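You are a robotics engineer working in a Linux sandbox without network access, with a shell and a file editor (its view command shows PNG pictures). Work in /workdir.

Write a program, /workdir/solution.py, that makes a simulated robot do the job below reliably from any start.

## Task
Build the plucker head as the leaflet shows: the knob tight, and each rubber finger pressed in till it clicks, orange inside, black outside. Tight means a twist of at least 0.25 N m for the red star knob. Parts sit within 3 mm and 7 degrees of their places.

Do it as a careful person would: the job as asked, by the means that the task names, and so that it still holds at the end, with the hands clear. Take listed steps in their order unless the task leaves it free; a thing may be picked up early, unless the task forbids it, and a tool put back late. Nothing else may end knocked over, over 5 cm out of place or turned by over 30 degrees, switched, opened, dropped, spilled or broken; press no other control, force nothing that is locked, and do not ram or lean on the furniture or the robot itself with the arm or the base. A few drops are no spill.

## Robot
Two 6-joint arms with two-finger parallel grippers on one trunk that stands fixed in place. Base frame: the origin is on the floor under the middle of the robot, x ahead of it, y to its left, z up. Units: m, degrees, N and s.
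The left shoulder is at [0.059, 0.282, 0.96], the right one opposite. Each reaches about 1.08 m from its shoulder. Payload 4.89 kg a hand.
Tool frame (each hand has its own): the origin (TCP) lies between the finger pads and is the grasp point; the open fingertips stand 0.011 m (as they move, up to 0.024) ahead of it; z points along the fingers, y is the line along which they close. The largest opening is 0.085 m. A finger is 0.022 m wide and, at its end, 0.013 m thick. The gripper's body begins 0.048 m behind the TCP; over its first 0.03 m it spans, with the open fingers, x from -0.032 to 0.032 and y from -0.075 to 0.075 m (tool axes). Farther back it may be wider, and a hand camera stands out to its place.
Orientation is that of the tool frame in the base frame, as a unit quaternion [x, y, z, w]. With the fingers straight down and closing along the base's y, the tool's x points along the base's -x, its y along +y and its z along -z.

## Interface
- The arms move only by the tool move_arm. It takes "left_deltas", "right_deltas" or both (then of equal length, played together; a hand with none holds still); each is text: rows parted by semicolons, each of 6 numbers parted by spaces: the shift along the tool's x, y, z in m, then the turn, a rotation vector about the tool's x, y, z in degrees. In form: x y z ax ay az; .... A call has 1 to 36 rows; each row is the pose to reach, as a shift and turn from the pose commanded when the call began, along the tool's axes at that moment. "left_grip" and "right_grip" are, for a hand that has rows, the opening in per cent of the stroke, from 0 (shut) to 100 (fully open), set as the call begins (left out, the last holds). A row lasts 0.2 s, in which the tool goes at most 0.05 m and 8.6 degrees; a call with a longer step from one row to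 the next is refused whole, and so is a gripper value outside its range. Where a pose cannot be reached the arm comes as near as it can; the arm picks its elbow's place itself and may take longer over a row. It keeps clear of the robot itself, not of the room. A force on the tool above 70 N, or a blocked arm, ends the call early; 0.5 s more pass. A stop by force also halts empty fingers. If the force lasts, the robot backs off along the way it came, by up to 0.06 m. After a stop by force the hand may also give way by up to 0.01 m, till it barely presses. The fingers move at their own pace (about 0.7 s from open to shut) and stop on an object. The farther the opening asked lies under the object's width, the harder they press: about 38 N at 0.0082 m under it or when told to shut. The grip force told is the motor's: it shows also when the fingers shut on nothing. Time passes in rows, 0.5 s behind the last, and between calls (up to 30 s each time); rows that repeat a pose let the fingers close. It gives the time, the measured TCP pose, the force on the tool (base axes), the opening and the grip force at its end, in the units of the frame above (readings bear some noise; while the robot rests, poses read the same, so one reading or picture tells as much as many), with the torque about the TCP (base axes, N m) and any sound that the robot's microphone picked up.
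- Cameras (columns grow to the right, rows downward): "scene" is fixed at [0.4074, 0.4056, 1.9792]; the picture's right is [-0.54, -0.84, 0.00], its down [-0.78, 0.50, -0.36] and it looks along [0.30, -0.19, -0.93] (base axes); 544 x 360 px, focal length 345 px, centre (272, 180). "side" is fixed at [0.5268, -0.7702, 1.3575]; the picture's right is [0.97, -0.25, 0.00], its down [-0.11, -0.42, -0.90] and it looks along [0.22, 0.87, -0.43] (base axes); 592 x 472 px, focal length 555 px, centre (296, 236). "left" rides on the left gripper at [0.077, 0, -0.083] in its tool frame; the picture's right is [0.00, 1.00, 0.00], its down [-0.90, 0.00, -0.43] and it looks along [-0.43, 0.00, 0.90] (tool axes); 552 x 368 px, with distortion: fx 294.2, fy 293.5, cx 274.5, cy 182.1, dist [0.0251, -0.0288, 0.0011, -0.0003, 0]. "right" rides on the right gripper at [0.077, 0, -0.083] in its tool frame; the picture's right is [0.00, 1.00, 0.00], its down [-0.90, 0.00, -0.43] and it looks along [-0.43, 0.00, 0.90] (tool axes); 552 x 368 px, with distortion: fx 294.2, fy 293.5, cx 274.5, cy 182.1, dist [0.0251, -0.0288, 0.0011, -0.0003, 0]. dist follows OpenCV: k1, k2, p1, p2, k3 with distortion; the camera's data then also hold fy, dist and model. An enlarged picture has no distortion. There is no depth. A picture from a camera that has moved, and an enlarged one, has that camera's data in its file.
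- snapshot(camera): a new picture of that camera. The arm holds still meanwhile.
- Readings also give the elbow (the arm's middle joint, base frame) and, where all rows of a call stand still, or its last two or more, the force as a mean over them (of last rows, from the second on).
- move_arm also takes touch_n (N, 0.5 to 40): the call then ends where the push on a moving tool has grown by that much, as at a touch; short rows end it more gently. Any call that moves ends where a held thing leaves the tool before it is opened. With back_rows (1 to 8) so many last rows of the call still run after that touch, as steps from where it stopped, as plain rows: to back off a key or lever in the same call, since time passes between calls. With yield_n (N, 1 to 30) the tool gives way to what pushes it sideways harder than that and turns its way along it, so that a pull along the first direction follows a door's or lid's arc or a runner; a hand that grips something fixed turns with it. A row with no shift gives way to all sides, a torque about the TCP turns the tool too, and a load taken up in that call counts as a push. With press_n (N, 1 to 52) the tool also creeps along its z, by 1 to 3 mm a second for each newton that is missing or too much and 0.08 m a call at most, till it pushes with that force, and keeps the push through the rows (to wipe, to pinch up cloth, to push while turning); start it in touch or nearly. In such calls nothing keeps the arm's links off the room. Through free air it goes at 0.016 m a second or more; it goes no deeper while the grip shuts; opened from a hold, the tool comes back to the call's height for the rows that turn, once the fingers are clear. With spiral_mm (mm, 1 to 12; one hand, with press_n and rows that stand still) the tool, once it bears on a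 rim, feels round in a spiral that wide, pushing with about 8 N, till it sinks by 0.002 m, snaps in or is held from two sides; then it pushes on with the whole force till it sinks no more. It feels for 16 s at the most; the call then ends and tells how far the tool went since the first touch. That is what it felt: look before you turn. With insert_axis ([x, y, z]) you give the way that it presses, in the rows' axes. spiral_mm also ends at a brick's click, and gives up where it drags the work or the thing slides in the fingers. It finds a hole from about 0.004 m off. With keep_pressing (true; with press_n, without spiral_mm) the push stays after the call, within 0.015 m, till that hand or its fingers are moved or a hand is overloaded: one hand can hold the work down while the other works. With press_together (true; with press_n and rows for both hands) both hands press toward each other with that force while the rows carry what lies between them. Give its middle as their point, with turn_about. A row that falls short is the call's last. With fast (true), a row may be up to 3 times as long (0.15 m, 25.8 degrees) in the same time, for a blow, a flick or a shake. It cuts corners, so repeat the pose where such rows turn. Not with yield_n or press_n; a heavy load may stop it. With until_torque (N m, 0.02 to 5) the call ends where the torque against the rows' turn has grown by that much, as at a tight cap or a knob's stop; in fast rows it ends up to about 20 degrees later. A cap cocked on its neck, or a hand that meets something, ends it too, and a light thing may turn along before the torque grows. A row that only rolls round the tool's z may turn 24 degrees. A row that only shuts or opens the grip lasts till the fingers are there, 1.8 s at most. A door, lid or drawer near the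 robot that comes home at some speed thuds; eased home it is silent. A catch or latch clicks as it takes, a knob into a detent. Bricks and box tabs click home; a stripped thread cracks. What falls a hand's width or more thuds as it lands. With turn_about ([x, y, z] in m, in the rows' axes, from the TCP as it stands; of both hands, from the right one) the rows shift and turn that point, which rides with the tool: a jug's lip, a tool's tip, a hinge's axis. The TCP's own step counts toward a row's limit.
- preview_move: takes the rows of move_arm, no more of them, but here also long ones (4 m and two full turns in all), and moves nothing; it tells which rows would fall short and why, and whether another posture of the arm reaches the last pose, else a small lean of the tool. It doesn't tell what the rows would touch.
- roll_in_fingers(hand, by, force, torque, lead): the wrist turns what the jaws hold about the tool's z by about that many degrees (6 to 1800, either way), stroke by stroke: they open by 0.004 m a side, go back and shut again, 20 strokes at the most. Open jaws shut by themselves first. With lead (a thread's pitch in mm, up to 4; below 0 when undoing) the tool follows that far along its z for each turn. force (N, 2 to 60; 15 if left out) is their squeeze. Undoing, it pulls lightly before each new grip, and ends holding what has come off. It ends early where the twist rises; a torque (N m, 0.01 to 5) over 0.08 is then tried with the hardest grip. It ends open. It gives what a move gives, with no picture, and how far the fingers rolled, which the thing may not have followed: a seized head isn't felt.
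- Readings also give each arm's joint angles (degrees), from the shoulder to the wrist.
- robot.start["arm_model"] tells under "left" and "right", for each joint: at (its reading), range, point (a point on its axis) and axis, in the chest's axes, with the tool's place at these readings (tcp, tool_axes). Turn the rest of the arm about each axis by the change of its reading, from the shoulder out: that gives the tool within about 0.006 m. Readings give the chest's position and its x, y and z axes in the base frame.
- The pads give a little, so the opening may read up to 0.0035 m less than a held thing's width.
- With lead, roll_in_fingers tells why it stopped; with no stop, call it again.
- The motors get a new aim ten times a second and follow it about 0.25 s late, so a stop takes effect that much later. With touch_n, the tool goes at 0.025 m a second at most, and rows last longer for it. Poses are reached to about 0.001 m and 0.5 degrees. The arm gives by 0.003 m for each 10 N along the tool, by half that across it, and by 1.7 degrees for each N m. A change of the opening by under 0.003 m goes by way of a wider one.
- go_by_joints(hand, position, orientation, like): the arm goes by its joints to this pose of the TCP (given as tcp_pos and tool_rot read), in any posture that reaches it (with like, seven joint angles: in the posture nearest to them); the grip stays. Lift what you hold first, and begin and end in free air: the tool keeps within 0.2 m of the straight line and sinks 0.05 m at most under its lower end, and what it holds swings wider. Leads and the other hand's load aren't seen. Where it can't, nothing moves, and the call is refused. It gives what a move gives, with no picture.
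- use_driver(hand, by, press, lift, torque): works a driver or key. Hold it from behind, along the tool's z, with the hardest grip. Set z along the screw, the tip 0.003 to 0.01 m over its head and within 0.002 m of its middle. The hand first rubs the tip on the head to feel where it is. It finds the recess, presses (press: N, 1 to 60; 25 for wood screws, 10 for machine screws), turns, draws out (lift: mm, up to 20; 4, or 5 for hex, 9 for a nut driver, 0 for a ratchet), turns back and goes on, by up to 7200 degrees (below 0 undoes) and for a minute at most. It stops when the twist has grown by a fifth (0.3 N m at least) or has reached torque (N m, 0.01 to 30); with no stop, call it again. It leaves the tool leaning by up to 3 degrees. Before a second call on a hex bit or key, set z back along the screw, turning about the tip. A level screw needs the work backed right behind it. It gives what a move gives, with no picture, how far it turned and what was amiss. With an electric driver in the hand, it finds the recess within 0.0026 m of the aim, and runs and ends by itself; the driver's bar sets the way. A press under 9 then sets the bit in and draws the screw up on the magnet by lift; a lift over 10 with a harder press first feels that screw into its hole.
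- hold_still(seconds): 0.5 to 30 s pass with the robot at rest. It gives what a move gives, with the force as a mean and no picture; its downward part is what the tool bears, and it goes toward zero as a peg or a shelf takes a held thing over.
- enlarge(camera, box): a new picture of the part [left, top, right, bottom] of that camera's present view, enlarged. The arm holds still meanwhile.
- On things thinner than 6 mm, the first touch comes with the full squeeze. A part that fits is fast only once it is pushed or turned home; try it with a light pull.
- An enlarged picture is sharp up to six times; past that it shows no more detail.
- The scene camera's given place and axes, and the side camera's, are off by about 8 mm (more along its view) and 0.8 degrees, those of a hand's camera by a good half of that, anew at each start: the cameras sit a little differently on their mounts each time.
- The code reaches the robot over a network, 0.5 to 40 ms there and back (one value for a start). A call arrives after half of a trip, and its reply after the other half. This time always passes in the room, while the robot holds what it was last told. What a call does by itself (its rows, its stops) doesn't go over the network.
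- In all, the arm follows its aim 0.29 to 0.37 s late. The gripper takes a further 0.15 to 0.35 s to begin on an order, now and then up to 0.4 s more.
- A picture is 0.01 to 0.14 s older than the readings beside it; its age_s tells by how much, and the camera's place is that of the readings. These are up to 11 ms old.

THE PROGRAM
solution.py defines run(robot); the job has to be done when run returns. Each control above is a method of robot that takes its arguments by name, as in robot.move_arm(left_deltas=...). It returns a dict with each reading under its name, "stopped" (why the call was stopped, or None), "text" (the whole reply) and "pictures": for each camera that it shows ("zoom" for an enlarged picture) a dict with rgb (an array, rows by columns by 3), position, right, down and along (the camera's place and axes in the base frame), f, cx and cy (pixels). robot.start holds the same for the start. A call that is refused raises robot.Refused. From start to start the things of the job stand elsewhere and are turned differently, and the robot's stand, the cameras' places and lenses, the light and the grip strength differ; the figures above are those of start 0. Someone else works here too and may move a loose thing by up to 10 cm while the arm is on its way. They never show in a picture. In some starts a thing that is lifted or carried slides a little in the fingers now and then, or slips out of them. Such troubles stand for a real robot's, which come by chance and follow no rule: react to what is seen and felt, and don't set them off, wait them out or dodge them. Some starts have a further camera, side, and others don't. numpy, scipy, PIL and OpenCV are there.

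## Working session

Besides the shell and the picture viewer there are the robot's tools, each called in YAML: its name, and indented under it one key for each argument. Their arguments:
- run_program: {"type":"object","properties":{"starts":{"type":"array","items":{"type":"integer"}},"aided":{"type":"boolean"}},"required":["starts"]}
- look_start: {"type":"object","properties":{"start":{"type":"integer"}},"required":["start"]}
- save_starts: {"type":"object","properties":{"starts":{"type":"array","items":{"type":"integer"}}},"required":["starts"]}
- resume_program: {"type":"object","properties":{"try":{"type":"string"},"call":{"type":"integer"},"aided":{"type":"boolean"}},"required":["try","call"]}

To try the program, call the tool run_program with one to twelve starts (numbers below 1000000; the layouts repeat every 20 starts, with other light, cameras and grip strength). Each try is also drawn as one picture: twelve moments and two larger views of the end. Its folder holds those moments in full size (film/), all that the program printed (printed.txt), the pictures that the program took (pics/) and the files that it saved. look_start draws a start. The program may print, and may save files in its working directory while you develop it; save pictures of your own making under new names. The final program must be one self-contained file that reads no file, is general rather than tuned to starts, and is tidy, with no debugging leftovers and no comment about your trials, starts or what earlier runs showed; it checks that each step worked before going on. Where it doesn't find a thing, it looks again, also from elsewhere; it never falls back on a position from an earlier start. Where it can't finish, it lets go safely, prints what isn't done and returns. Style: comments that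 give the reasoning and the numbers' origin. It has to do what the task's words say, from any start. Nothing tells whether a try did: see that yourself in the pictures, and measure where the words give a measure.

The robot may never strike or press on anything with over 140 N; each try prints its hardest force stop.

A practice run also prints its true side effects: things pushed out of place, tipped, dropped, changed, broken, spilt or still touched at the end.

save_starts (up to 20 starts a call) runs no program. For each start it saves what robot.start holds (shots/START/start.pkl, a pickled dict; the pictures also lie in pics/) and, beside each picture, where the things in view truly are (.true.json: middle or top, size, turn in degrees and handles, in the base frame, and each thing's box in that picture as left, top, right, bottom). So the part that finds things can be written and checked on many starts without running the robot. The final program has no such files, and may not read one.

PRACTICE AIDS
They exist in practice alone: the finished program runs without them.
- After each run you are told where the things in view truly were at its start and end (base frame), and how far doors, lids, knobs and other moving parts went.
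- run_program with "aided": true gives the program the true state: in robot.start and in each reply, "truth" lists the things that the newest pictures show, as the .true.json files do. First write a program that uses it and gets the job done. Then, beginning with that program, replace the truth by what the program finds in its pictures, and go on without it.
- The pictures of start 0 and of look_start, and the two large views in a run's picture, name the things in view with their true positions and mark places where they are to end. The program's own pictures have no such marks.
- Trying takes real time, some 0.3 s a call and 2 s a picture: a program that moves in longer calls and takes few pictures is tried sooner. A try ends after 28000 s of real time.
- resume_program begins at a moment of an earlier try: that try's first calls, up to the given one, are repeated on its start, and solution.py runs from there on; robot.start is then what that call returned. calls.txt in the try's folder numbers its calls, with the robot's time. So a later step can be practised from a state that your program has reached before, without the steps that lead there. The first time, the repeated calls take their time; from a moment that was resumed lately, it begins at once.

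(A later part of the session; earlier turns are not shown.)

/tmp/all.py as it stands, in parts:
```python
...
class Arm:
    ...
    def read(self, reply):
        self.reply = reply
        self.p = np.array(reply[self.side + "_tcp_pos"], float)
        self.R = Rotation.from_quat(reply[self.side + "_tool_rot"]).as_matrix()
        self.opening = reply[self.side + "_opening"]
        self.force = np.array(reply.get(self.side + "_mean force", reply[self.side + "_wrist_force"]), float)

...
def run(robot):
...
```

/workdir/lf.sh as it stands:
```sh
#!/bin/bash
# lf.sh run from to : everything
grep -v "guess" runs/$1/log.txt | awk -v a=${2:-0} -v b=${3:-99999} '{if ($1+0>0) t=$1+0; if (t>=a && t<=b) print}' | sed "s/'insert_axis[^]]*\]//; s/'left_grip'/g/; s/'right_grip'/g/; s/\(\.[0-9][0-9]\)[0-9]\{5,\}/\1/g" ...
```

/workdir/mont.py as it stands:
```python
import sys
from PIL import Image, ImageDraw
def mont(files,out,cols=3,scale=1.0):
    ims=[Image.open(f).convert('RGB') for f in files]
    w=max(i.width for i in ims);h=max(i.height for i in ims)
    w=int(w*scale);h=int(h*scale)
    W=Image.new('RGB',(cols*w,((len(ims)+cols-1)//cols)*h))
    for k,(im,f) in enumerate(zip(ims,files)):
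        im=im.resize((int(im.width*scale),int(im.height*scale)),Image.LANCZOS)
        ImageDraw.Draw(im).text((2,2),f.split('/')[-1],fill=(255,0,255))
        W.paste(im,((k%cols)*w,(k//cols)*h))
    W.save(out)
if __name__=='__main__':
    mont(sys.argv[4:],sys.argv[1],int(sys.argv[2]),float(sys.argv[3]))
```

```bash
cd /workdir && cat > dev/stats.py <<'EOF'
import re,glob,sys,numpy as np
np.set_printoptions(precision=2,suppress=True,linewidth=200)
logs=[open(f).read() for p in sys.argv[1:] for f in sorted(glob.glob('/workdir/runs/'+p+'/log.txt'))]
S='\n'.join(logs)
def q(a): return np.percentile(a,[0,5,50,95,100],axis=0).T
for k in ('ring','plate','washer','knob','orange','black'):
    m=re.findall(r'last look \w+ %s \[.*?\] tilt (\S+) yaw \S+ (\S+) \[(.*?)\] cost (\S+)'%k,S)
    if m: print(k,'last look n',len(m),'share',q([float(x[1]) for x in m]),'shift',q([np.linalg.norm(np.array(x[2].split(),float)) for x in m]),'cost',q([float(x[3]) for x in m]))
    m=re.findall(r'in hand %s \[(.*?)\] \[(.*?)\] \[(.*?)\]'%k,S)
    if m: print('   in hand n',len(m),'share',q([max(map(float,x[0].split())) for x in m]),'shift',q([np.linalg.norm(np.array(x[1].split(),float)) for x in m]),'turn',q([np.linalg.norm(np.array(x[2].split(),float)) for x in m]))
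    m=re.findall(r'fed %s \[.*?\] tilt (\S+) yaw \S+ \[(.*?)\]'%k,S)
    if m:
        d=np.array([x[1].split() for x in m],float);print('   fed n',len(m),'xy',q(np.hypot(d[:,0],d[:,1])),'z',q(d[:,2]),'tilt',q([float(x[0]) for x in m]))
print('delivery cost',q([float(x) for x in re.findall(r'delivery .* cost (\S+)',S)]))
from collections import Counter
print(Counter(re.findall(r"heard: [^'\"]*",S)))
print(Counter(x[:60] for x in re.findall(r"hand\): ([^\[]*)",S)))
EOF
python3 dev/stats.py '016_*' '017_*'; ./lf.sh 016_start41 432 452 330;  ./lf.sh 017_start51 630 690 150 | grep -v "^      "
```

```text
ring last look n 9 share [0.92 0.92 0.93 0.94 0.94] shift [0.33 0.34 0.56 0.83 0.92] cost [0.   0.   6.3  8.66 9.5 ]
   in hand n 9 share [0.86 0.86 0.88 0.9  0.9 ] shift [0.26 0.27 0.71 0.94 1.  ] turn [0.13 0.13 0.23 0.3  0.33]
   fed n 9 xy [0.19 0.26 0.81 1.5  1.74] z [-1.8  -1.18  0.    0.57  0.64] tilt [0.2 0.2 0.4 0.9 0.9]
plate last look n 9 share [0.95 0.95 0.96 0.97 0.97] shift [0.11 0.2  0.37 0.84 0.95] cost [0.   0.   0.   1.86 3.1 ]
   in hand n 9 share [0.9  0.9  0.92 0.95 0.96] shift [0.28 0.3  0.43 1.07 1.09] turn [0.02 0.04 0.16 0.2  0.21]
   fed n 9 xy [0.19 0.3  0.63 0.98 0.99] z [-0.85 -0.79 -0.35 -0.07  0.05] tilt [0.1  0.1  0.3  0.92 1.  ]
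washer last look n 10 share [0.6  0.7  0.85 0.89 0.89] shift [0.18 0.21 0.39 1.87 2.8 ] cost [ 0.    0.    0.5  15.42 25.5 ]
   in hand n 9 share [0.77 0.77 0.81 0.84 0.84] shift [0.31 0.38 0.66 1.1  1.2 ] turn [0.06 0.12 0.44 0.72 0.77]
   fed n 9 xy [0.23 0.26 0.6  1.53 1.9 ] z [-1.2  -0.8   0.05  0.41  0.44] tilt [0.2 0.2 0.2 1.1 1.3]
knob last look n 9 share [0.84 0.85 0.91 0.93 0.94] shift [0.21 0.23 0.49 0.85 0.9 ] cost [0.   0.04 0.6  3.9  3.9 ]
   in hand n 9 share [0.69 0.69 0.75 0.88 0.9 ] shift [0.22 0.28 0.54 0.96 0.97] turn [0.04 0.14 0.58 4.31 6.23]
   fed n 9 xy [0.15 0.21 0.53 0.9  0.93] z [-1.37 -1.18 -0.61  0.86  1.33] tilt [0.1  0.14 0.4  1.14 1.3 ]
orange last look n 39 share [0.74 0.82 0.91 0.92 0.92] shift [0.2  0.49 1.24 1.62 1.74] cost [ 0.   0.   0.3 19.8 81.1]
   in hand n 74 share [0.59 0.66 0.84 0.89 0.9 ] shift [0.16 0.33 0.7  2.97 4.48] turn [0.02 0.12 0.71 2.11 5.69]
   fed n 37 xy [0.16 0.21 1.27 2.8  6.3 ] z [-0.76 -0.31  0.57  1.85  3.09] tilt [0.1  0.18 0.4  1.02 1.5 ]
black last look n 69 share [0.69 0.82 0.9  0.92 0.93] shift [0.11 0.36 1.09 1.57 2.16] cost [ 0.    0.    0.3   9.82 31.4 ]
   in hand n 144 share [0.48 0.55 0.82 0.89 0.91] shift [0.08 0.26 0.78 2.47 6.44] turn [0.06 0.14 0.69 2.33 5.08]
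   fed n 66 xy [0.15 0.25 0.93 3.29 7.57] z [-4.22 -1.21 -0.07  1.31 11.08] tilt [0.   0.1  0.4  1.15 1.7 ]
delivery cost [0.  0.  0.  0.6 2.3]
Counter({'heard: snap': 99})
Counter({'it sank and bears again, or is held from two sides; the comm': 236, 'the force on the tool changed by as much as was asked; the c': 72})
 432.3    . r n=2  p=[770.6 -75.8 974.3] F=[ 0.8 -0.1 -0.1] T=[-0.01, 0.01, 0.03] o=34.6  
 432.3 last look right orange [772.1 -76.1 840.8] tilt 0.3 yaw -0.0 0.90 [-0.52 -1.02  0.56] cost 0.10
 433.4    . r n=2  p=[770.3 -76.8 974.4] F=[-0.4 -0.5  0.4] T=[-0.02, 0.03, -0.02] o=34.6  
 435.9    . r n=7 {'touch_n': 6} p=[769.6 -78.3 931.6] F=[-0.4 -0.5 -0.3] T=[-0.01, 0.01, -0.02] o=34.6  
 437.3    . r n=1 {g: 0.0} p=[769.6 -78.3 931.7] F=[0.3 0.  0.1] T=[-0.02, 0.01, -0.02] o=18.5  
 438.7    . r n=4  p=[770.4 -77.7 950.1] F=[ 0.2  0.1 -0. ] T=[-0.02, 0.01, 0.0] o=18.5  
 438.7 delivery right orange [732.5 118.  890.6] tilt 0.0 yaw 0.0 cost 0.40 spin 30
 440.2    . r n=4  p=[ 769.1  -79.8 1056.4] F=[ 0.1 -0.5 -0.6] T=[-0.01, 0.0, -0.01] o=18.5  
 442.1    . r n=6  p=[ 732.7  115.8 1053.7] F=[ 0.2 -0.4  0. ] T=[0.0, 0.02, -0.02] o=18.5  
 442.1 in hand orange [0.86] [ 0.07  1.74 -0.38] [-2.26 -0.56  1.11]
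 443.2    . r n=2  p=[ 729.7  118.9 1048.8] F=[-0.3  0.2 -0.7] T=[0.06, -0.03, 0.03] o=18.5  
 444.4    . r n=3  p=[ 729.9  118.7 1002. ] F=[-0.6  0.3 -0.1] T=[0.0, 0.03, 0.0] o=18.5  
 444.4 in hand orange [0.81] [-0.07  0.17 -0.01] [ 0.06  0.19 -0.04]
 445.6    . r n=2  p=[730.1 119.5 996.8] F=[-0.5 -0.5  0.2] T=[-0.01, 0.0, -0.03] o=18.5  
 446.6    . r n=2  p=[729.7 117.9 997.8] F=[ 0.5  0.7 -1.3] T=[-0.01, 0.03, 0.02] o=18.5  
 449.9    . r n=3 {'press_n': 20, 'spiral_mm': 3, } p=[730.  117.4 981.7] F=[ 0.8 -0.5  5.9] T=[0.03, -0.03, 0.02] o=18.5 stopped in row 3 (right hand): it sank and bears again, or is held from two sides; the commanded pose is now the measured one ['the right tool went since the first touch: [0.0001, -0.0009, -0.0008]', 'heard: 
 449.9 fed orange [732.7 117.5 891.1] tilt 0.2 yaw 28.9 [ 0.25 -0.55  0.47]
 451.1    . r n=1 {g: 35.88} p=[730.1 117.4 981.6] F=[-0.1 -0.1  0.2] T=[0.03, 0.01, 0.07] o=30.7  
 632.5    . l n=13  p=[ 449.9  553.3 1149.4] F=[ 0.7 -0.4  0.5] T=[-0.02, -0.01, 0.0] o=30.5  
 636.2    . r n=15 {g: 43.52} p=[ 949.9 -276.6 1025.8] F=[-0.2 -0.6  0.8] T=[0.01, 0.02, -0.02] o=36.7  
 637.8    . r n=4  p=[ 948.5 -282.4  919.4] F=[-0.4 -0.5 -1.2] T=[0.01, 0.01, -0.03] o=36.7  
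 637.8 last look right black [ 913.1 -279.7  861.8] tilt 98.4 yaw 0.1 0.92 [-0.34 -0.32  0.19] cost 3.20
 638.9    . r n=2  p=[ 946.1 -279.2  919.9] F=[-0.2  0.9  0. ] T=[-0.01, -0.01, -0.01] o=36.7  
 640.0    . r n=2  p=[ 946.8 -279.   919. ] F=[0.  0.1 0.3] T=[0.0, 0.0, -0.03] o=36.7  
 642.8    . r n=7 {'touch_n': 6} p=[ 947.4 -279.1  872.8] F=[ 0.4 -0.2 -0.7] T=[-0.01, 0.0, -0.03] o=36.7  
 644.3    . r n=1 {g: 0.0} p=[ 947.5 -279.1  872.8] F=[-0.2 -0.3 -0. ] T=[0.02, -0.04, 0.0] o=21.4  
 645.8    . r n=4  p=[ 946.4 -280.4  890.4] F=[-0.1 -0.1 -0.2] T=[0.0, 0.01, 0.01] o=21.4  
 647.5    . r n=5  p=[ 946.5 -278.3 1029.7] F=[ 0.7  0.8 -1.1] T=[0.0, -0.01, 0.05] o=21.4  
 647.5 in hand black [0.85] [ 0.31 -0.48  0.52] [0.01 0.05 0.1 ]
 647.5 handover cost 0.90 [ 0.75 -0.07  1.08] [ 0.74  0.66 -0.11] [0.   0.64 0.77]
 648.9    . r n=2  p=[ 946.6 -279.4 1033.1] F=[ 0.5 -0.1  0.4] T=[0.0, 0.01, -0.05] o=21.4  
 652.5    . r n=14  p=[ 743.5  -68.8 1081.6] F=[-0.6  1.2 -0.5] T=[-0.03, 0.0, -0.01] o=21.4  
 652.5 in hand black [0.83] [ 0.94 -0.44  0.88] [-0.    0.29 -0.04]
 656.5    . l n=16 {g: 40.0} p=[ 757.6   11.  1166.5] F=[ 0.8  0.2 -0.1] T=[0.01, 0.0, 0.0] o=34.5  
 657.6    . l n=2  p=[ 757.5   16.7 1165.6] F=[ 0.3 -0.6 -0.8] T=[0.02, 0.01, -0.01] o=34.5  
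 658.8    . l n=2  p=[ 757.2    1.8 1149.8] F=[0.  0.5 0.8] T=[0.01, 0.01, -0.02] o=34.5  
 659.9    . l n=2  p=[ 758.5    4.1 1150.1] F=[ 0.1 -0.8 -0.4] T=[0.02, 0.01, 0.0] o=34.5  
 662.4    . l n=7 {'touch_n': 6} p=[ 759.6  -22.8 1120.6] F=[ 0.6 -0.1  0.2] T=[0.03, 0.03, 0.0] o=34.5  
 663.7    . l n=1 {g: 0.0} p=[ 759.5  -22.8 1120.8] F=[-0.4 -0.3  0.7] T=[-0.01, 0.02, -0.01] o=18.0  
 665.2    . r n=1 {g: 49.41} p=[ 743.9  -68.5 1081.2] F=[ 0.   0.1 -0.4] T=[0.0, -0.01, 0.0] o=42.0  
 666.5    . r n=3  p=[ 685.3 -122.8 1092. ] F=[-0.5 -0.2 -0.1] T=[0.01, -0.01, 0.02] o=42.0  
 670.2    . r n=15  p=[ 451.3 -546.6 1151.7] F=[0.6 0.1 0.6] T=[0.03, -0.06, 0.01] o=42.0  
 670.2 delivery left black [818.9 211.9 890.2] tilt 0.0 yaw 0.0 cost 0.00 spin 22
 672.6    . l n=8  p=[ 817.3  213.6 1093.6] F=[ 0.  -0.2  0.1] T=[-0.01, 0.01, -0.03] o=18.0  
 672.6 in hand black [0.84] [ 0.39 -1.2  -0.28] [ 1.07  0.03 -0.02]
 673.8    . l n=2  p=[ 820.5  211.  1087. ] F=[ 0.   0.2 -0.1] T=[0.04, 0.04, 0.02] o=18.0  
 675.0    . l n=3  p=[ 818.6  210.6 1003.5] F=[0.5 0.5 0. ] T=[-0.01, 0.01, 0.01] o=18.0  
 676.1    . l n=2  p=[ 821.7  211.3 1003.6] F=[ 0.6 -0.1  0.6] T=[-0.01, -0.01, 0.02] o=18.0  
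 676.1 in hand black [0.81] [ 0.19  0.26 -0.01] [-0.13 -0.14 -0.  ]
 677.3    . l n=2  p=[821.3 212.3 998.5] F=[ 0.3 -0.5  0.6] T=[0.0, 0.0, 0.0] o=18.0  
 678.4    . l n=2  p=[821.2 210.3 998.1] F=[0.1 1.1 0.9] T=[-0.02, 0.02, -0.01] o=18.0  
 681.7    . l n=3 {'press_n': 20, 'spiral_mm': 3, } p=[820.1 211.6 983.2] F=[-1.3  0.9  7.4] T=[-0.02, 0.08, -0.02] o=18.0 stopped in row 3 (left hand
 681.7 fed black [817.2 212.5 890.8] tilt 0.6 yaw 68.3 [-1.73  0.52  0.63]
 683.5    . l n=1 {g: 35.29} p=[820.1 211.5 983.2] F=[0.  0.2 0.2] T=[0.0, 0.02, 0.02] o=29.8  
 684.5    . l n=2  p=[ 822.6  212.1 1024.2] F=[ 0.1 -0.5 -0.8] T=[0.04, 0.03, 0.02] o=29.8  
 684.5 pairs [(0, 5, 3.0), (1, 4, 0.7), (2, 3, 1.3), (3, 1, 0.8), (4, 2, 1.3)]
 684.5 CHOICE black [ 680.7 -277.4  838.8] tilt 0.2 yaw 0.0 -> black [904.5  99.  890.3] tilt 0.0 yaw 0.0 left 30.00 None
 689.4    . l n=14 {g: 40.0} p=[ 670.5 -275.7 1026.5] F=[-0.7  0.1  0.1] T=[-0.01, 0.02, 0.01] o=34.1  
```

```bash
cd /workdir && python3 - <<'EOF'
import re,glob,os,subprocess
F=[]
for f in sorted(glob.glob('runs/01[67]_*/log.txt')):
    d=os.path.dirname(f);S=open(f).read()
    for t,k,sh,a,b in re.findall(r'([\d.]+) in hand (black|orange|knob) \[(.*?)\] \[(.*?)\] \[(.*?)\]',S):
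        s=max(map(float,sh.split()))
        if s<0.57 or max(abs(float(x)) for x in a.split())>3.3 or (k=='knob' and max(abs(float(x)) for x in b.split())>3):
            g=glob.glob(d+'/v*_%04d.jpg'%int(float(t)));print(d[5:],t,k,sh,a,b);F+=g[-1:]
    for m in re.findall(r'.*fed (?:black|orange).*',S):
        d3=[float(x) for x in re.findall(r'\[(.*?)\]',m)[1].split()]
        if max(map(abs,d3))>3: print('   ',d[5:],m)
subprocess.run(['python3','mont.py','pics/a.png','4','0.6']+F[:16])
EOF
```

```text
016_start41 568.7 black 0.54 0.54 -0.4   0.53  0.06 -0.13 -0.09  0.21
    016_start41  521.1 fed orange [723.1  22.2 890.5] tilt 0.5 yaw 45.8 [-4.52 -4.39 -0.03]
016_start43 532.1 orange 0.7  0.86 0.64 0.21 4.21 -0.42 -1.1   0.8 
016_start43 602.6 black 0.48 0.48 -0.17 -0.13  0.38  0.03 -0.46 -0.05
    016_start43  653.1 fed black [810.2   0.4 901.3] tilt 0.8 yaw 58.6 [-0.23 -1.91 10.82]
    016_start43  674.7 fed black [810.4   9.9 901.6] tilt 0.8 yaw 58.5 [-0.07  7.57 11.08]
016_start46 621.0 black 0.55 0.45  1.37 -0.65 -0.76  0.47  0.75 -0.76
016_start46 656.6 black 0.53 0.53 -0.16  0.06 -0.11 -0.08 -0.34  0.08
017_start42 260.4 knob 0.9 -0.3   0.23  0.31 -0.13 -0.78  6.18
017_start42 715.7 black 0.5  0.53  0.31 -0.05  0.44 -0.03  0.67  0.19
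017_start45 620.3 black 0.52 0.55  0.6  -0.13 -1.74 -0.01 -4.04 -0.11
017_start45 813.3 black 0.62 0.67  0.21 -0.91  6.37  0.19  2.64 -0.61
    017_start45  624.8 fed black [845.1 144.  891. ] tilt 0.7 yaw 37.7 [-0.6  -5.04  1.04]
    017_start45  821.5 fed black [761.9  40.  885.9] tilt 0.9 yaw 30.4 [ 5.69  0.83 -4.22]
017_start47 598.6 orange 0.74 0.89  0.54 -0.19  4.44  0.21 -1.1  -0.87
017_start47 697.5 black 0.49 0.49 -1.91  0.53  0.89 -0.15 -2.01  0.33
    017_start47  663.9 fed orange [745.5 111.9 893.3] tilt 0.5 yaw 0.7 [-1.09  0.79  3.09]
017_start51 706.8 black 0.53 0.55  0.43  0.32 -0.61 -0.06 -0.44  0.43
017_start51 806.8 black 0.53 0.51 -0.84  0.18 -0.14 -0.11 -1.09  0.12
017_start51 835.0 black 0.52 0.55 1.41 0.38 0.32 -0.12  1.36  0.52
```

View /workdir/pics/a.png

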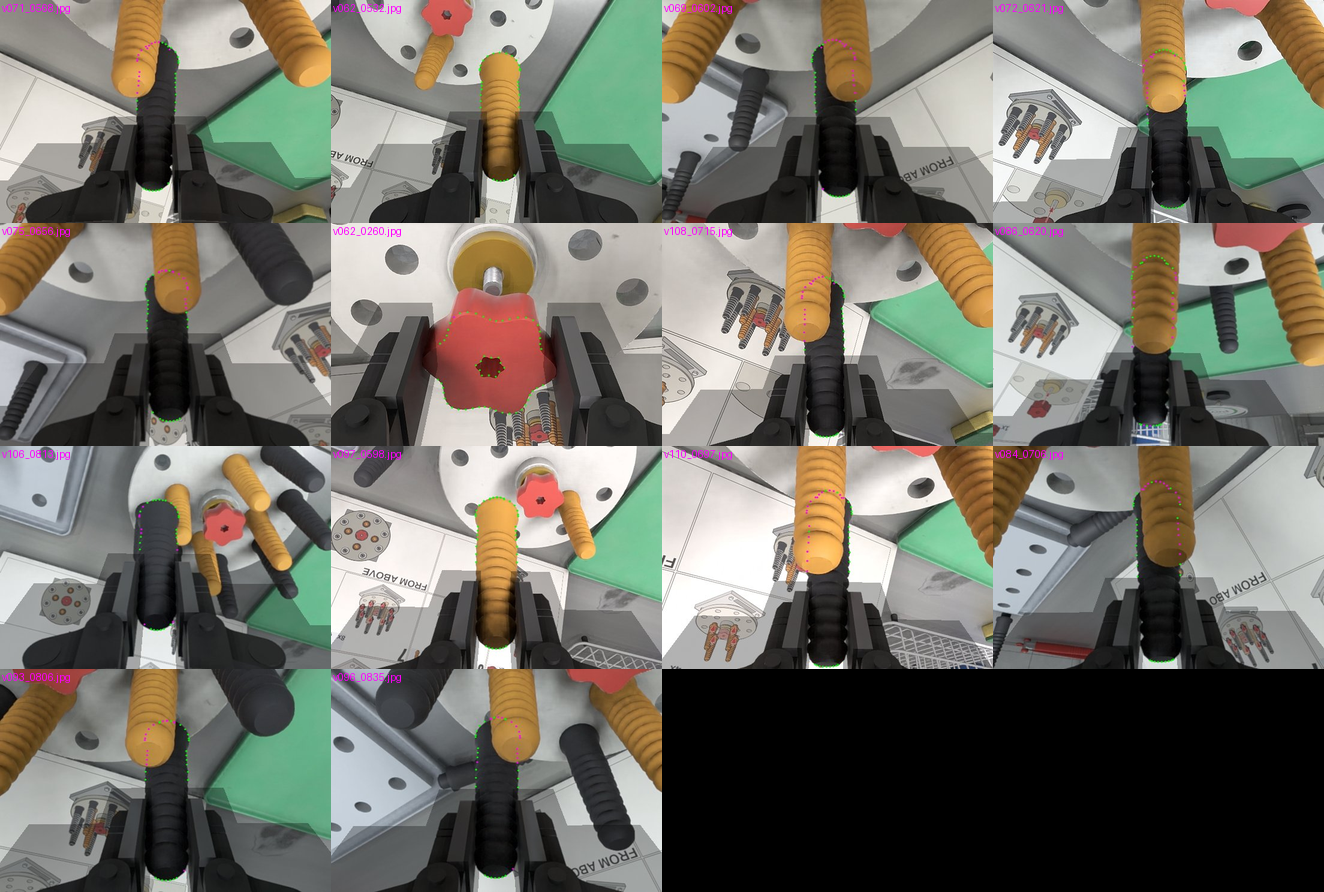

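```bash
cd /workdir && wc -l src/*.py && cat src/a_shapes.py
```

```text
  187 src/a_shapes.py
  301 src/b_vision.py
  257 src/c_arm.py
  581 src/d_job.py
   25 src/z_dev.py
 1351 total
"""Builds the plucker head in the leaflet's order: seal ring, plate, washer, knob, four orange
fingers in the inner holes, eight black fingers in the outer holes.

All measuring is done with the hand cameras, by fitting the outlines of the parts' known shapes to
edges in pictures from several sides. The plate's holes also serve as the calibration target.
Lengths are in m, angles in degrees unless they are rotation vectors.
"""
import copy

import cv2
import numpy as np
from scipy import ndimage, optimize, signal
from scipy.spatial.transform import Rotation

MM = 0.001
UP = np.array([0.0, 0.0, 1.0])
TABLE = 0.84                      # height of the bench top

# ---------------------------------------------------------------------------------------------
# Shapes, measured in calibrated close-up pictures. A part's origin is the middle of its
# underside and its z is its axis.
# ---------------------------------------------------------------------------------------------
FINGERS = ("orange", "black")
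HEIGHT = dict(hub=101.5 * MM, ring=12 * MM, plate=14 * MM, washer=9 * MM, knob=21 * MM,
              orange=97 * MM, black=97 * MM)
RADIUS = dict(ring=27 * MM, plate=97 * MM, washer=18 * MM, knob=22 * MM)
LABEL = np.array([0, -63.8, 15.2]) * MM       # middle of the black label on the hub's base
HOLES = {                         # radius of the hole circle, bearings from the square hole's side
    "orange": (45.8 * MM, np.arange(4) * 90.0),
    "black": (76.7 * MM, np.arange(8) * 45.0 + 22.5)}
# A finger's profile as (height, radius): stub, collar, shank, the ribs' crests, tip.
PROFILE = np.array([(0, 0), (0.01, 6), (2, 7.8), (11.99, 7.8), (12, 13.2), (16, 13.2), (19, 11.2), (38, 10.7),
                    (43, 10.9), (90.6, 8.1), (94.5, 7), (96.99, 4.7), (97, 0)]) * MM
PROFILE_RIMS = np.array([1, 2, 4, 9, 10, 11])       # corners that can show against the background
PROFILE_SIDES = np.r_[4, 8, 13, 15, 21:38:4, 43:91:5.95] * MM


def unit(v):
    return v / np.maximum(np.linalg.norm(v, axis=-1, keepdims=True), 1e-12)


def turn(vector):
    return Rotation.from_rotvec(vector).as_matrix()


def about_z(degrees):
    return turn(UP * np.radians(degrees))


def angle_between(a, b):
    return np.degrees(np.arccos(np.clip(a @ b, -1, 1)))


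def swing(a, b):
    """The shortest rotation that takes direction a to direction b."""
    return turn(unit(np.cross(a, b)) * np.radians(angle_between(a, b)))


def bearings(degrees):
    a = np.radians(degrees)
    return np.stack([np.cos(a), np.sin(a), 0 * a], -1)


def circle(radius, z, count, middle=0.0, sign=1, lobes=0.0):
    """Points and in-plane normals of a level circle, with six lobes of that relative height."""
    a = np.arange(count) * 360.0 / count
    wave = np.radians(6 * a)[:, None]
    size = 1 + lobes * np.cos(wave)
    normals = unit(bearings(a) * size + bearings(a + 90) * 6 * lobes * np.sin(wave))
    return np.hstack([middle + radius * size * bearings(a) + z * UP, sign * normals])


def rectangle(middle, half, z, sign=1):
    """Points, 6 mm apart, and in-plane normals of a level rectangle."""
    rows = []
    for k in range(4):
        out, along = bearings(90.0 * k), bearings(90.0 * k + 90)
        length = half[1 - k % 2] - 4 * MM
        for s in np.linspace(-length, length, int(length / (3 * MM)) + 2):
            rows.append(np.r_[middle + out * half[k % 2] + along * s + z * UP, sign * out])
    return np.array(rows)


def hole_middles(colour):
    radius, angles = HOLES[colour]
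    return radius * bearings(angles)


# Edges of the top faces. Normals point to the side where the part's own tone (View.tone) is lower.
EDGES = dict(
    ring=np.vstack([circle(26.8 * MM, 11.6 * MM, 48), circle(15.45 * MM, 11.6 * MM, 32, sign=-1)]),
    washer=np.vstack([circle(17.9 * MM, 8.1 * MM, 48), circle(4.45 * MM, 8.1 * MM, 12, sign=-1)]),
    knob=np.vstack([circle(18.65 * MM, 20.9 * MM, 60, lobes=0.114),
                    circle(3.85 * MM, 20.9 * MM, 12, sign=-1, lobes=0.114)]),
    plate=np.vstack([circle(8.24 * MM, 14 * MM, 16, middle, -1)
                     for colour in FINGERS for middle in hole_middles(colour)]),
    hub=np.vstack([rectangle(LABEL, (44.6 * MM, 8.75 * MM), 0, -1),
                   rectangle(0.0, (79 * MM, 79 * MM), 13.9 * MM),        # base
                   circle(37.4 * MM, 34.6 * MM, 32)]))                   # dome
REPEATS = dict(ring=1, washer=1, knob=60, plate=90, hub=360)   # turn after which a part looks the same


class Part:
    """A thing of the job and the best knowledge of its pose in the base frame."""

    def __init__(self, kind, p, R=np.eye(3)):
        self.kind, self.p, self.R = kind, np.array(p, float), np.array(R)
        self.share = 0.0                # of its outline that was seen when it was found

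    def copy(self):
        return Part(self.kind, self.p, self.R)

    @property
    def axis(self):
        return self.R[:, 2]

    @property
    def tilt(self):
        return angle_between(self.axis, UP)

    @property
    def middle(self):
        return self.at(HEIGHT[self.kind] / 2)

    def at(self, height):
        return self.p + np.multiply.outer(height, self.axis)

    def outline(self, eye):
        """Edge points as seen from the eye, each with its normal across the line of sight."""
        eye = (eye - self.p) @ self.R
        edges = finger_silhouette(eye) if self.kind in FINGERS else EDGES[self.kind]
        points, normals = edges[:, :3].copy(), edges[:, 3:6]
        if self.kind in ("ring", "washer"):     # where their low outer wall shows, its lower edge stands out
            wall = (((eye - points) * normals).sum(1) > 0) & ((points * normals).sum(1) > 0)
            points[wall, 2] = HEIGHT[self.kind] - points[wall, 2]
        tangents = edges[:, 6:] if self.kind in FINGERS else np.cross(UP, normals)
        across = unit(np.cross(tangents, eye - points))
        across *= np.sign((across * normals).sum(1))[:, None]
        return self.p + points @ self.R.T, across @ self.R.T


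def finger_radius(height):
    return np.interp(height, *PROFILE.T)


def finger_silhouette(eye):
    """Points, normals and tangents of a finger's silhouette, all in its own frame."""
    facing = np.degrees(np.arctan2(eye[1], eye[0]))
    heights = np.repeat(PROFILE_SIDES, 2)[:, None]
    radii = finger_radius(heights)
    graze = np.degrees(np.arccos(np.minimum(radii[:, 0] / np.hypot(*eye[:2]), 1)))
    out = bearings(facing + graze * np.resize([1, -1], len(graze)))
    sides = np.hstack([radii * out + heights * UP, out, 0 * out + UP])

    rims = np.repeat(PROFILE_RIMS, 20)
    out = bearings(facing + 18.0 * np.arange(len(rims)))
    points = PROFILE[rims, 1:] * out + PROFILE[rims, :1] * UP
    faces = unit(np.diff(PROFILE, axis=0))
    below, above = (faces[k, :1] * out - faces[k, 1:] * UP for k in (rims - 1, rims))
    # A rim is part of the silhouette where just one of its two faces is turned to the eye ...
    shown = ((eye - points) * below).sum(1) * ((eye - points) * above).sum(1) < 0
    rows = np.vstack([sides, np.hstack([points, below + above, np.cross(UP, out)])[shown]])
    # ... and where the line of sight meets no other part of the finger.
    sight = rows[:, None, :3] + unit(eye - rows[:, :3])[:, None] * np.arange(-60, 61, 3)[:, None] * MM
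    return rows[(np.hypot(sight[..., 0], sight[..., 1]) > finger_radius(sight[..., 2]) - 0.3 * MM).all(1)]


def fingertip(opening):
    """How far the jaws' tips stand ahead of the TCP: they swing on links 57 mm long."""
    swung = np.sqrt(57.15 ** 2 - (opening / MM / 2 - 5) ** 2) - 43.1
    return (11 + swung * 13 / 14) * MM


def hand_boxes(opening):
    """The hand as boxes [low corner, high corner] in the tool frame; the first six are the jaws."""
    w, tip = opening / MM / 2, fingertip(opening) / MM
    boxes = []
    for x, y0, y1, z0, z1 in ((11, w, w + 13, tip - 37, tip),            # pad
                              (19, w + 1, w + 31, tip - 58, tip - 35),   # knuckle
                              (19, w + 15, 75, -90, -30)):               # outer link
        boxes += [[(-x, y0, z0), (x, y1, z1)], [(-x, -y1, z0), (x, -y0, z1)]]
    boxes += [[(-32, -45, -100), (32, 45, -48)], [(-38, -38, -200), (38, 38, -90)],    # body
              [(-55, -25, -115), (-30, 25, -80)], [(30, -15, -112), (96, 15, -80)],    # plug, camera
              [(-58, -58, -320), (58, 58, -185)]]                                      # wrist
    return np.array(boxes) * MM
```

```bash
cd /workdir && cat src/b_vision.py
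```

```text
# ---------------------------------------------------------------------------------------------
# Pictures
# ---------------------------------------------------------------------------------------------
# Middle and half width of each colour's hue; brass and orange overlap and are told apart by shape.
HUES = dict(ring=(215, 20), knob=(0, 14), washer=(44, 18), orange=(34, 14), tray=(140, 30))
CORNERS = np.array([(i, j, k) for i in (0, 1) for j in (0, 1) for k in (0, 1)])


def ramp(values, low, high):
    return np.clip((values - low) / (high - low), 0, 1).astype(np.float32)


def blur(image, sigma):
    return cv2.GaussianBlur(image, (0, 0), sigma)


class View:
    """An undistorted picture from a hand camera.

    error is that camera's mounting error (shift and rotation vector in the tool frame). All views
    of a camera share the array, so a calibration also corrects the pictures taken before it."""

    def __init__(self, picture, tcp, tool, opening, error):
        self.rgb = picture["rgb"].astype(np.float32)
        self.tool, self.error = tool, error
        self.told_eye = np.array(picture["position"], float)
        self.told_axes = Rotation.from_matrix(
            np.array([picture["right"], picture["down"], picture["along"]]).T).as_matrix()
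        self.f = picture["f"]
        self.centre = np.array([picture["cx"], picture["cy"]]) - 0.5    # pixel middles are whole numbers
        self.images = {}
        self.clear = np.ones(self.rgb.shape[:2], np.float32)            # 0 where the jaws hide the scene
        margin = np.array([[-2 * MM], [2 * MM]])
        for box in hand_boxes(opening)[:6]:
            self.blank(self.clear, tcp + (box + margin)[CORNERS, range(3)] @ tool.T)

    def copy(self):
        """The same view with a clear sight of its own."""
        twin = copy.copy(self)
        twin.clear = self.clear.copy()
        return twin

    @property
    def eye(self):
        return self.told_eye + self.tool @ self.error[:3]

    def to_camera(self, points):
        return (points - self.eye) @ turn(self.tool @ self.error[3:]) @ self.told_axes

    def project(self, points):
        seen = self.to_camera(points)
        return seen[..., :2] / np.maximum(seen[..., 2:], 10 * MM) * self.f + self.centre

    def sample(self, image, points):
        """The image's values at a 2-D array of points; 0 outside the picture."""
        pixels = np.clip(self.project(points), -9, 9999).astype(np.float32)
        return cv2.remap(image, pixels, None, cv2.INTER_LINEAR)

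    def blank(self, image, points):
        cv2.fillConvexPoly(image, cv2.convexHull(np.rint(self.project(points)).astype(np.int32)), 0)

    def flatten(self, image, grid, z):
        """The image as it falls on the level plane z, with the grid's cells as pixels."""
        origin, dx, dy = self.to_camera(np.array([grid.point(i, j, z) for i, j in ((0, 0), (1, 0), (0, 1))]))
        lens = np.array([[self.f, 0, self.centre[0]], [0, self.f, self.centre[1]], [0, 0, 1]])
        warp = lens @ np.array([dy - origin, dx - origin, origin]).T
        return cv2.warpPerspective(image, warp, grid.shape[::-1], flags=cv2.INTER_LINEAR | cv2.WARP_INVERSE_MAP)

    def tone(self, kind):
        """An image in which that kind of part is brighter than what lies round it."""
        if kind not in self.images:
            r, g, b = cv2.split(self.rgb)
            if kind in ("black", "hub"):      # logarithmic, so that edges count alike in shade and glare
                self.images[kind] = np.log((r + g + b) / 3 + 10) * (-80 if kind == "black" else 80)
            elif kind in ("ring", "washer"):  # relative to the brightness, so that a shaded wall counts as the part
                self.images[kind] = (b - (r + g) / 2 if kind == "ring" else r - b) * 100 / ((r + g + b) / 3 + 25)
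            else:
                self.images[kind] = dict(knob=r - (g + b) / 2, orange=r - b, plate=(r + b) / 2)[kind]
        return self.images[kind]

    def likeness(self, kind):
        """From 0 to 1: how well each pixel has that kind of part's colour."""
        if ("like", kind) not in self.images:
            hue, saturation, value = cv2.split(cv2.cvtColor(blur(self.rgb, 0.7) / 255, cv2.COLOR_RGB2HSV))
            if kind == "black":
                # Black rubber has 0.2 to 0.6 of the brightness of the steel round it. A closing wider
                # than a finger at the height of the bench gives that background.
                width = int(50 * MM * self.f / (self.eye[2] - TABLE)) | 1
                background = cv2.morphologyEx(value, cv2.MORPH_CLOSE, np.ones((width, width), np.uint8))
                background = np.minimum(background, 1.2 * np.median(value[self.clear > 0]))
                like = ramp(value / (background + 1e-3), 0.8, 0.6) * ramp(saturation, 0.55, 0.4)
            else:
                middle, half = HUES[kind]
                like = ramp(np.abs((hue - middle + 180) % 360 - 180), half, half - 5) * ramp(saturation, 0.3, 0.45)
            self.images["like", kind] = like
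        return self.images["like", kind]

    def edges(self, part, span):
        """For the part's outline points in clear sight: the points, their normals, and how far
        along each the nearest strong edge lies (NaN if none within the span)."""
        points, normals = part.outline(self.eye)
        if len(points):
            shown = self.sample(self.clear, points[:, None])[:, 0] > 0.99
            points, normals = points[shown], normals[shown]
        if not len(points):
            return points, normals, np.zeros(0)
        pixel = np.linalg.norm(part.middle - self.eye) / self.f
        span = max(span, 2 * pixel)
        sigma = max(1.0, span / pixel / 8)
        reach = int(span / pixel + 3 * sigma) + 1
        steps = np.arange(-reach, reach + 1)
        lines = points[:, None] + normals[:, None] * (steps * pixel)[:, None]
        profile = self.sample(self.tone(part.kind), lines)
        # Scaled so that a sharp step gives its own height, in grey levels.
        fall = -2.5 * sigma * ndimage.gaussian_filter1d(profile, sigma, axis=1, order=1, mode="nearest")
        usable = ndimage.minimum_filter1d(self.sample(self.clear, lines), int(4 * sigma) | 1, axis=1) > 0.99
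        peak = usable & (fall > 5) & (fall == ndimage.maximum_filter1d(fall, 3, axis=1))
        merit = peak * fall * np.clip(1.2 - (steps * pixel / span) ** 2, 0, 1)
        rows, best = np.arange(len(points)), np.clip(merit.argmax(1), 1, len(steps) - 2)
        before, top, after = (fall[rows, best + k] for k in (-1, 0, 1))
        offsets = steps[best] + 0.5 * (before - after) / np.minimum(before - 2 * top + after, -1e-6)
        return points, normals, np.where(merit[rows, best] > 0, offsets * pixel, np.nan)


def fit(part, views, first_span, slack, frame=np.eye(3), error=None):
    """Moves the part till its outline lies on the edges in the views; returns the share that does.

    slack tells how far the pose may be off, along (mm) and about (degrees) the frame's axes. If the
    views' camera error is given, it is fitted too."""
    slack = np.r_[np.array(slack[:3]) * MM, np.radians(slack[3:])]
    if error is not None:
        slack = np.r_[slack, [6 * MM] * 3, [np.radians(0.5)] * 3]       # the mounts' stated tolerance
    moved = np.zeros(len(slack))
    for span in np.r_[first_span, np.geomspace(first_span, 1 * MM, 6), 1 * MM]:
        slopes, offsets = [], []
        pivot = part.middle
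        for view in views:
            points, normals, found = view.edges(part, span)
            columns = [normals @ frame, np.cross(points - pivot, normals) @ frame]
            if error is not None:
                columns += [-normals @ view.tool, -np.cross(points - view.eye, normals) @ view.tool]
            slopes.append(np.hstack(columns)[np.isfinite(found)])
            offsets.append(found[np.isfinite(found)])
        slopes, offsets = np.vstack(slopes), np.concatenate(offsets)
        step = np.zeros(len(slack))
        for scale in span * np.array([1, 0.5, 0.3, 0.25]):              # reweighting drops stray edges
            weights = 1 / (scale ** 2 + (offsets - slopes @ step) ** 2) / 4     # neighbours share their errors
            step = np.linalg.solve(slopes.T * weights @ slopes + np.diag(slack ** -2),
                                   slopes.T * weights @ offsets - moved * slack ** -2)
        moved += step
        spin = turn(frame @ step[3:6])
        part.p, part.R = pivot + frame @ step[:3] + spin @ (part.p - pivot), spin @ part.R
        if error is not None:
            error += step[6:]
    return agreement(part, views)


def agreement(part, views):
    """The share of the part's outline that lies within 0.8 mm, or else one pixel, of an edge."""
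    hits = []
    for view in views:
        near = max(0.8 * MM, np.linalg.norm(part.middle - view.eye) / view.f)
        hits.extend(np.abs(view.edges(part, 2 * near)[2]) < near)
    return np.sum(hits) / (len(hits) + 5)


class Grid:
    """Square cells over the part of the bench that the arms reach."""
    cell = 2.5 * MM
    corner = np.array([0.52, -0.75])
    shape = (224, 640)

    def point(self, i, j, z):
        return np.r_[self.corner + self.cell * np.array([i, j]), z]


GRID = Grid()


def candidates(kind, views, floor, count=4):
    """The likeliest poses of a flat part whose underside is at the height floor, best first.

    Edge directions, as complex numbers on the plane of the part's top face, are averaged over the
    views and correlated with its outline at every turn."""
    edges = EDGES[kind]
    edges = edges[np.abs(edges[:, 2] - edges[0, 2]) < 2 * MM]
    z = floor + edges[0, 2]
    field, seen = 0, 0
    for view in views:
        image = 100 * view.likeness(kind) if kind in HUES else view.tone(kind)
        pixels_per_cell = GRID.cell * view.f / (view.eye[2] - z)
        flat = blur(view.flatten(blur(image, pixels_per_cell / 3), GRID, z), 0.7)
        clear = cv2.erode(view.flatten(view.clear, GRID, z), np.ones((5, 5)))
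        down_x, down_y = np.gradient(-flat)
        field = field + clear * (down_x + 1j * down_y) / np.hypot(np.hypot(down_x, down_y), 4)
        seen = seen + clear
    field = field / (seen + 0.5)
    half = int(np.linalg.norm(edges[:, :2], axis=1).max() / GRID.cell) + 1
    scores = []
    yaws = np.arange(0, REPEATS[kind], 10 if kind == "knob" else 3)
    for yaw in yaws:
        points, normals = edges[:, :3] @ about_z(yaw).T, edges[:, 3:] @ about_z(yaw).T
        kernel = np.zeros((2 * half + 1,) * 2, np.complex64)
        np.add.at(kernel, tuple(half - np.rint(points[:, :2].T / GRID.cell).astype(int)),
                  normals[:, 0] - 1j * normals[:, 1])
        scores.append(signal.fftconvolve(field, kernel, "same").real.astype(np.float32) / len(edges))
    best, best_yaw = np.max(scores, 0), yaws[np.argmax(scores, 0)]
    peaks = np.argwhere((best == ndimage.maximum_filter(best, 15)) & (best > 0.2))
    peaks = sorted(peaks, key=lambda cell: -best[tuple(cell)])[:count]
    return [Part(kind, GRID.point(i, j, floor), about_z(best_yaw[i, j])) for i, j in peaks]


def hide(part, views):
    """Takes a finger, or the hub's black label, out of the views' clear sight."""
    if part.kind == "hub":
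        points = LABEL + rectangle(0.0, (50 * MM, 12 * MM), 0)[:, :3]
    else:
        points = np.vstack([circle(radius * MM, z * MM, 10)[:, :3] for radius, z in ((9.5, -1.5), (15, 14), (9.5, 98.5))])
    points = part.p + points @ part.R.T
    for view in views:
        if view.to_camera(points)[:, 2].min() > 0.02:
            view.blank(view.clear, points)


def support(finger, views):
    """From 0 to 1: how well the views that see the finger's axis show its colour there."""
    line = finger.at(np.linspace(18, 88, 12) * MM)[None]
    clear = np.array([view.sample(view.clear, line) for view in views])
    like = np.array([view.sample(view.likeness(finger.kind), line) for view in views])
    return np.mean((clear * like).sum(0) / (clear.sum(0) + 0.5))


def finger_guesses(colour, views, slanting):
    """Rough poses of fingers, as lists of alternatives: upright ones, then slanting ones if asked for.

    A voxel counts as solid to the degree that every view which sees it shows the colour there."""
    heights = TABLE + np.arange(6, 103, 6) * MM
    images = [np.dstack([view.clear * view.likeness(colour), view.clear]) for view in views]
    sums = np.array([sum(view.flatten(image, GRID, z) for view, image in zip(views, images)) for z in heights])
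    solid = (sums[..., 0] / (sums[..., 1] + 0.7)) ** 2
    column = blur(solid[(heights > TABLE + 0.02) & (heights < TABLE + 0.09)].mean(0), 1.5)
    cells = np.argwhere((column == ndimage.maximum_filter(column, 7)) & (column > 0.4))
    for i, j in sorted(cells, key=lambda cell: -column[tuple(cell)]):
        yield [Part(colour, GRID.point(i, j, TABLE + 2 * MM))]
    if not slanting:
        return
    smooth = ndimage.gaussian_filter(solid, (0.5, 1.5, 1.5))
    seeds = np.argwhere((smooth == ndimage.maximum_filter(smooth, (3, 9, 9))) & (smooth > 0.4))
    slopes = np.radians(np.arange(-50, 51, 10))[:, None, None]
    directions = (np.cos(slopes) * bearings(np.arange(0, 180, 6.0)) + np.sin(slopes) * UP).reshape(-1, 3)
    steps = np.arange(-20, 21) * 4 * MM
    scale = np.array([GRID.cell, GRID.cell, heights[1] - heights[0]])
    for k, i, j in sorted(seeds, key=lambda seed: -smooth[tuple(seed)])[:60]:
        # The best 80 mm stretch of any line through the seed, and that of the nearly level lines.
        lines = np.array([i, j, k]) + directions[:, None] * steps[:, None] / scale
        values = ndimage.map_coordinates(smooth, np.moveaxis(lines[..., [2, 0, 1]], -1, 0), order=1)
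        means = ndimage.uniform_filter1d(values, 21, axis=1, mode="constant")
        for best in {means.argmax(), (means * (np.abs(directions[:, 2:]) < 0.2)).argmax()}:
            line, step = np.unravel_index(best, means.shape)
            if means[line, step] > 0.35:
                middle = GRID.point(i, j, heights[k]) + directions[line] * steps[step]
                yield [Part(colour, middle - way * back * MM, swing(UP, way))       # either end may be the foot
                       for back in (48, 40, 56) for way in (directions[line], -directions[line])]


def find_fingers(views, known):
    """The fingers in the views, in any pose, other than the known parts; best first.

    Each finger that is found is hidden, so that it neither vouches for a phantom nor counts against
    a finger behind it. Clear fits are taken at once, doubtful ones last and best first."""
    views = [view.copy() for view in views]
    for part in known:
        hide(part, views)
    found = []

    def accept(finger):
        if support(finger, views) > 0.55:
            found.append(finger)
            hide(finger, views)

    for slanting in (False, True):
        doubtful = []
        for colour in FINGERS:
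            for guesses in finger_guesses(colour, views, slanting):
                if support(guesses[0], views) < 0.5:
                    continue
                slack = (4, 4, 4, 1, 1, 1) if len(guesses) == 1 else (8, 8, 8, 12, 12, 12)
                near = [view for view in views if view.sample(view.clear, guesses[0].at(PROFILE_SIDES)[None]).any()]
                shares = [fit(guess, near, 6 * MM, slack) for guess in guesses[:2]]
                if max(shares) > 0.3:
                    shares += [fit(guess, near, 6 * MM, slack) for guess in guesses[2:]]
                finger = guesses[np.argmax(shares)]
                finger.share = fit(finger, near, 4 * MM, slack) if max(shares) > 0.4 else 0
                note("   guess", colour, finger.middle * 1e3, round(finger.tilt), np.round(shares, 2), finger.share, support(finger, views))  #DEV
                if finger.share > 0.75:
                    accept(finger)
                elif finger.share > 0.45:
                    doubtful.append(finger)
    for finger in sorted(doubtful, key=lambda finger: -finger.share):
        accept(finger)
    return sorted(found, key=lambda finger: -finger.share)
```

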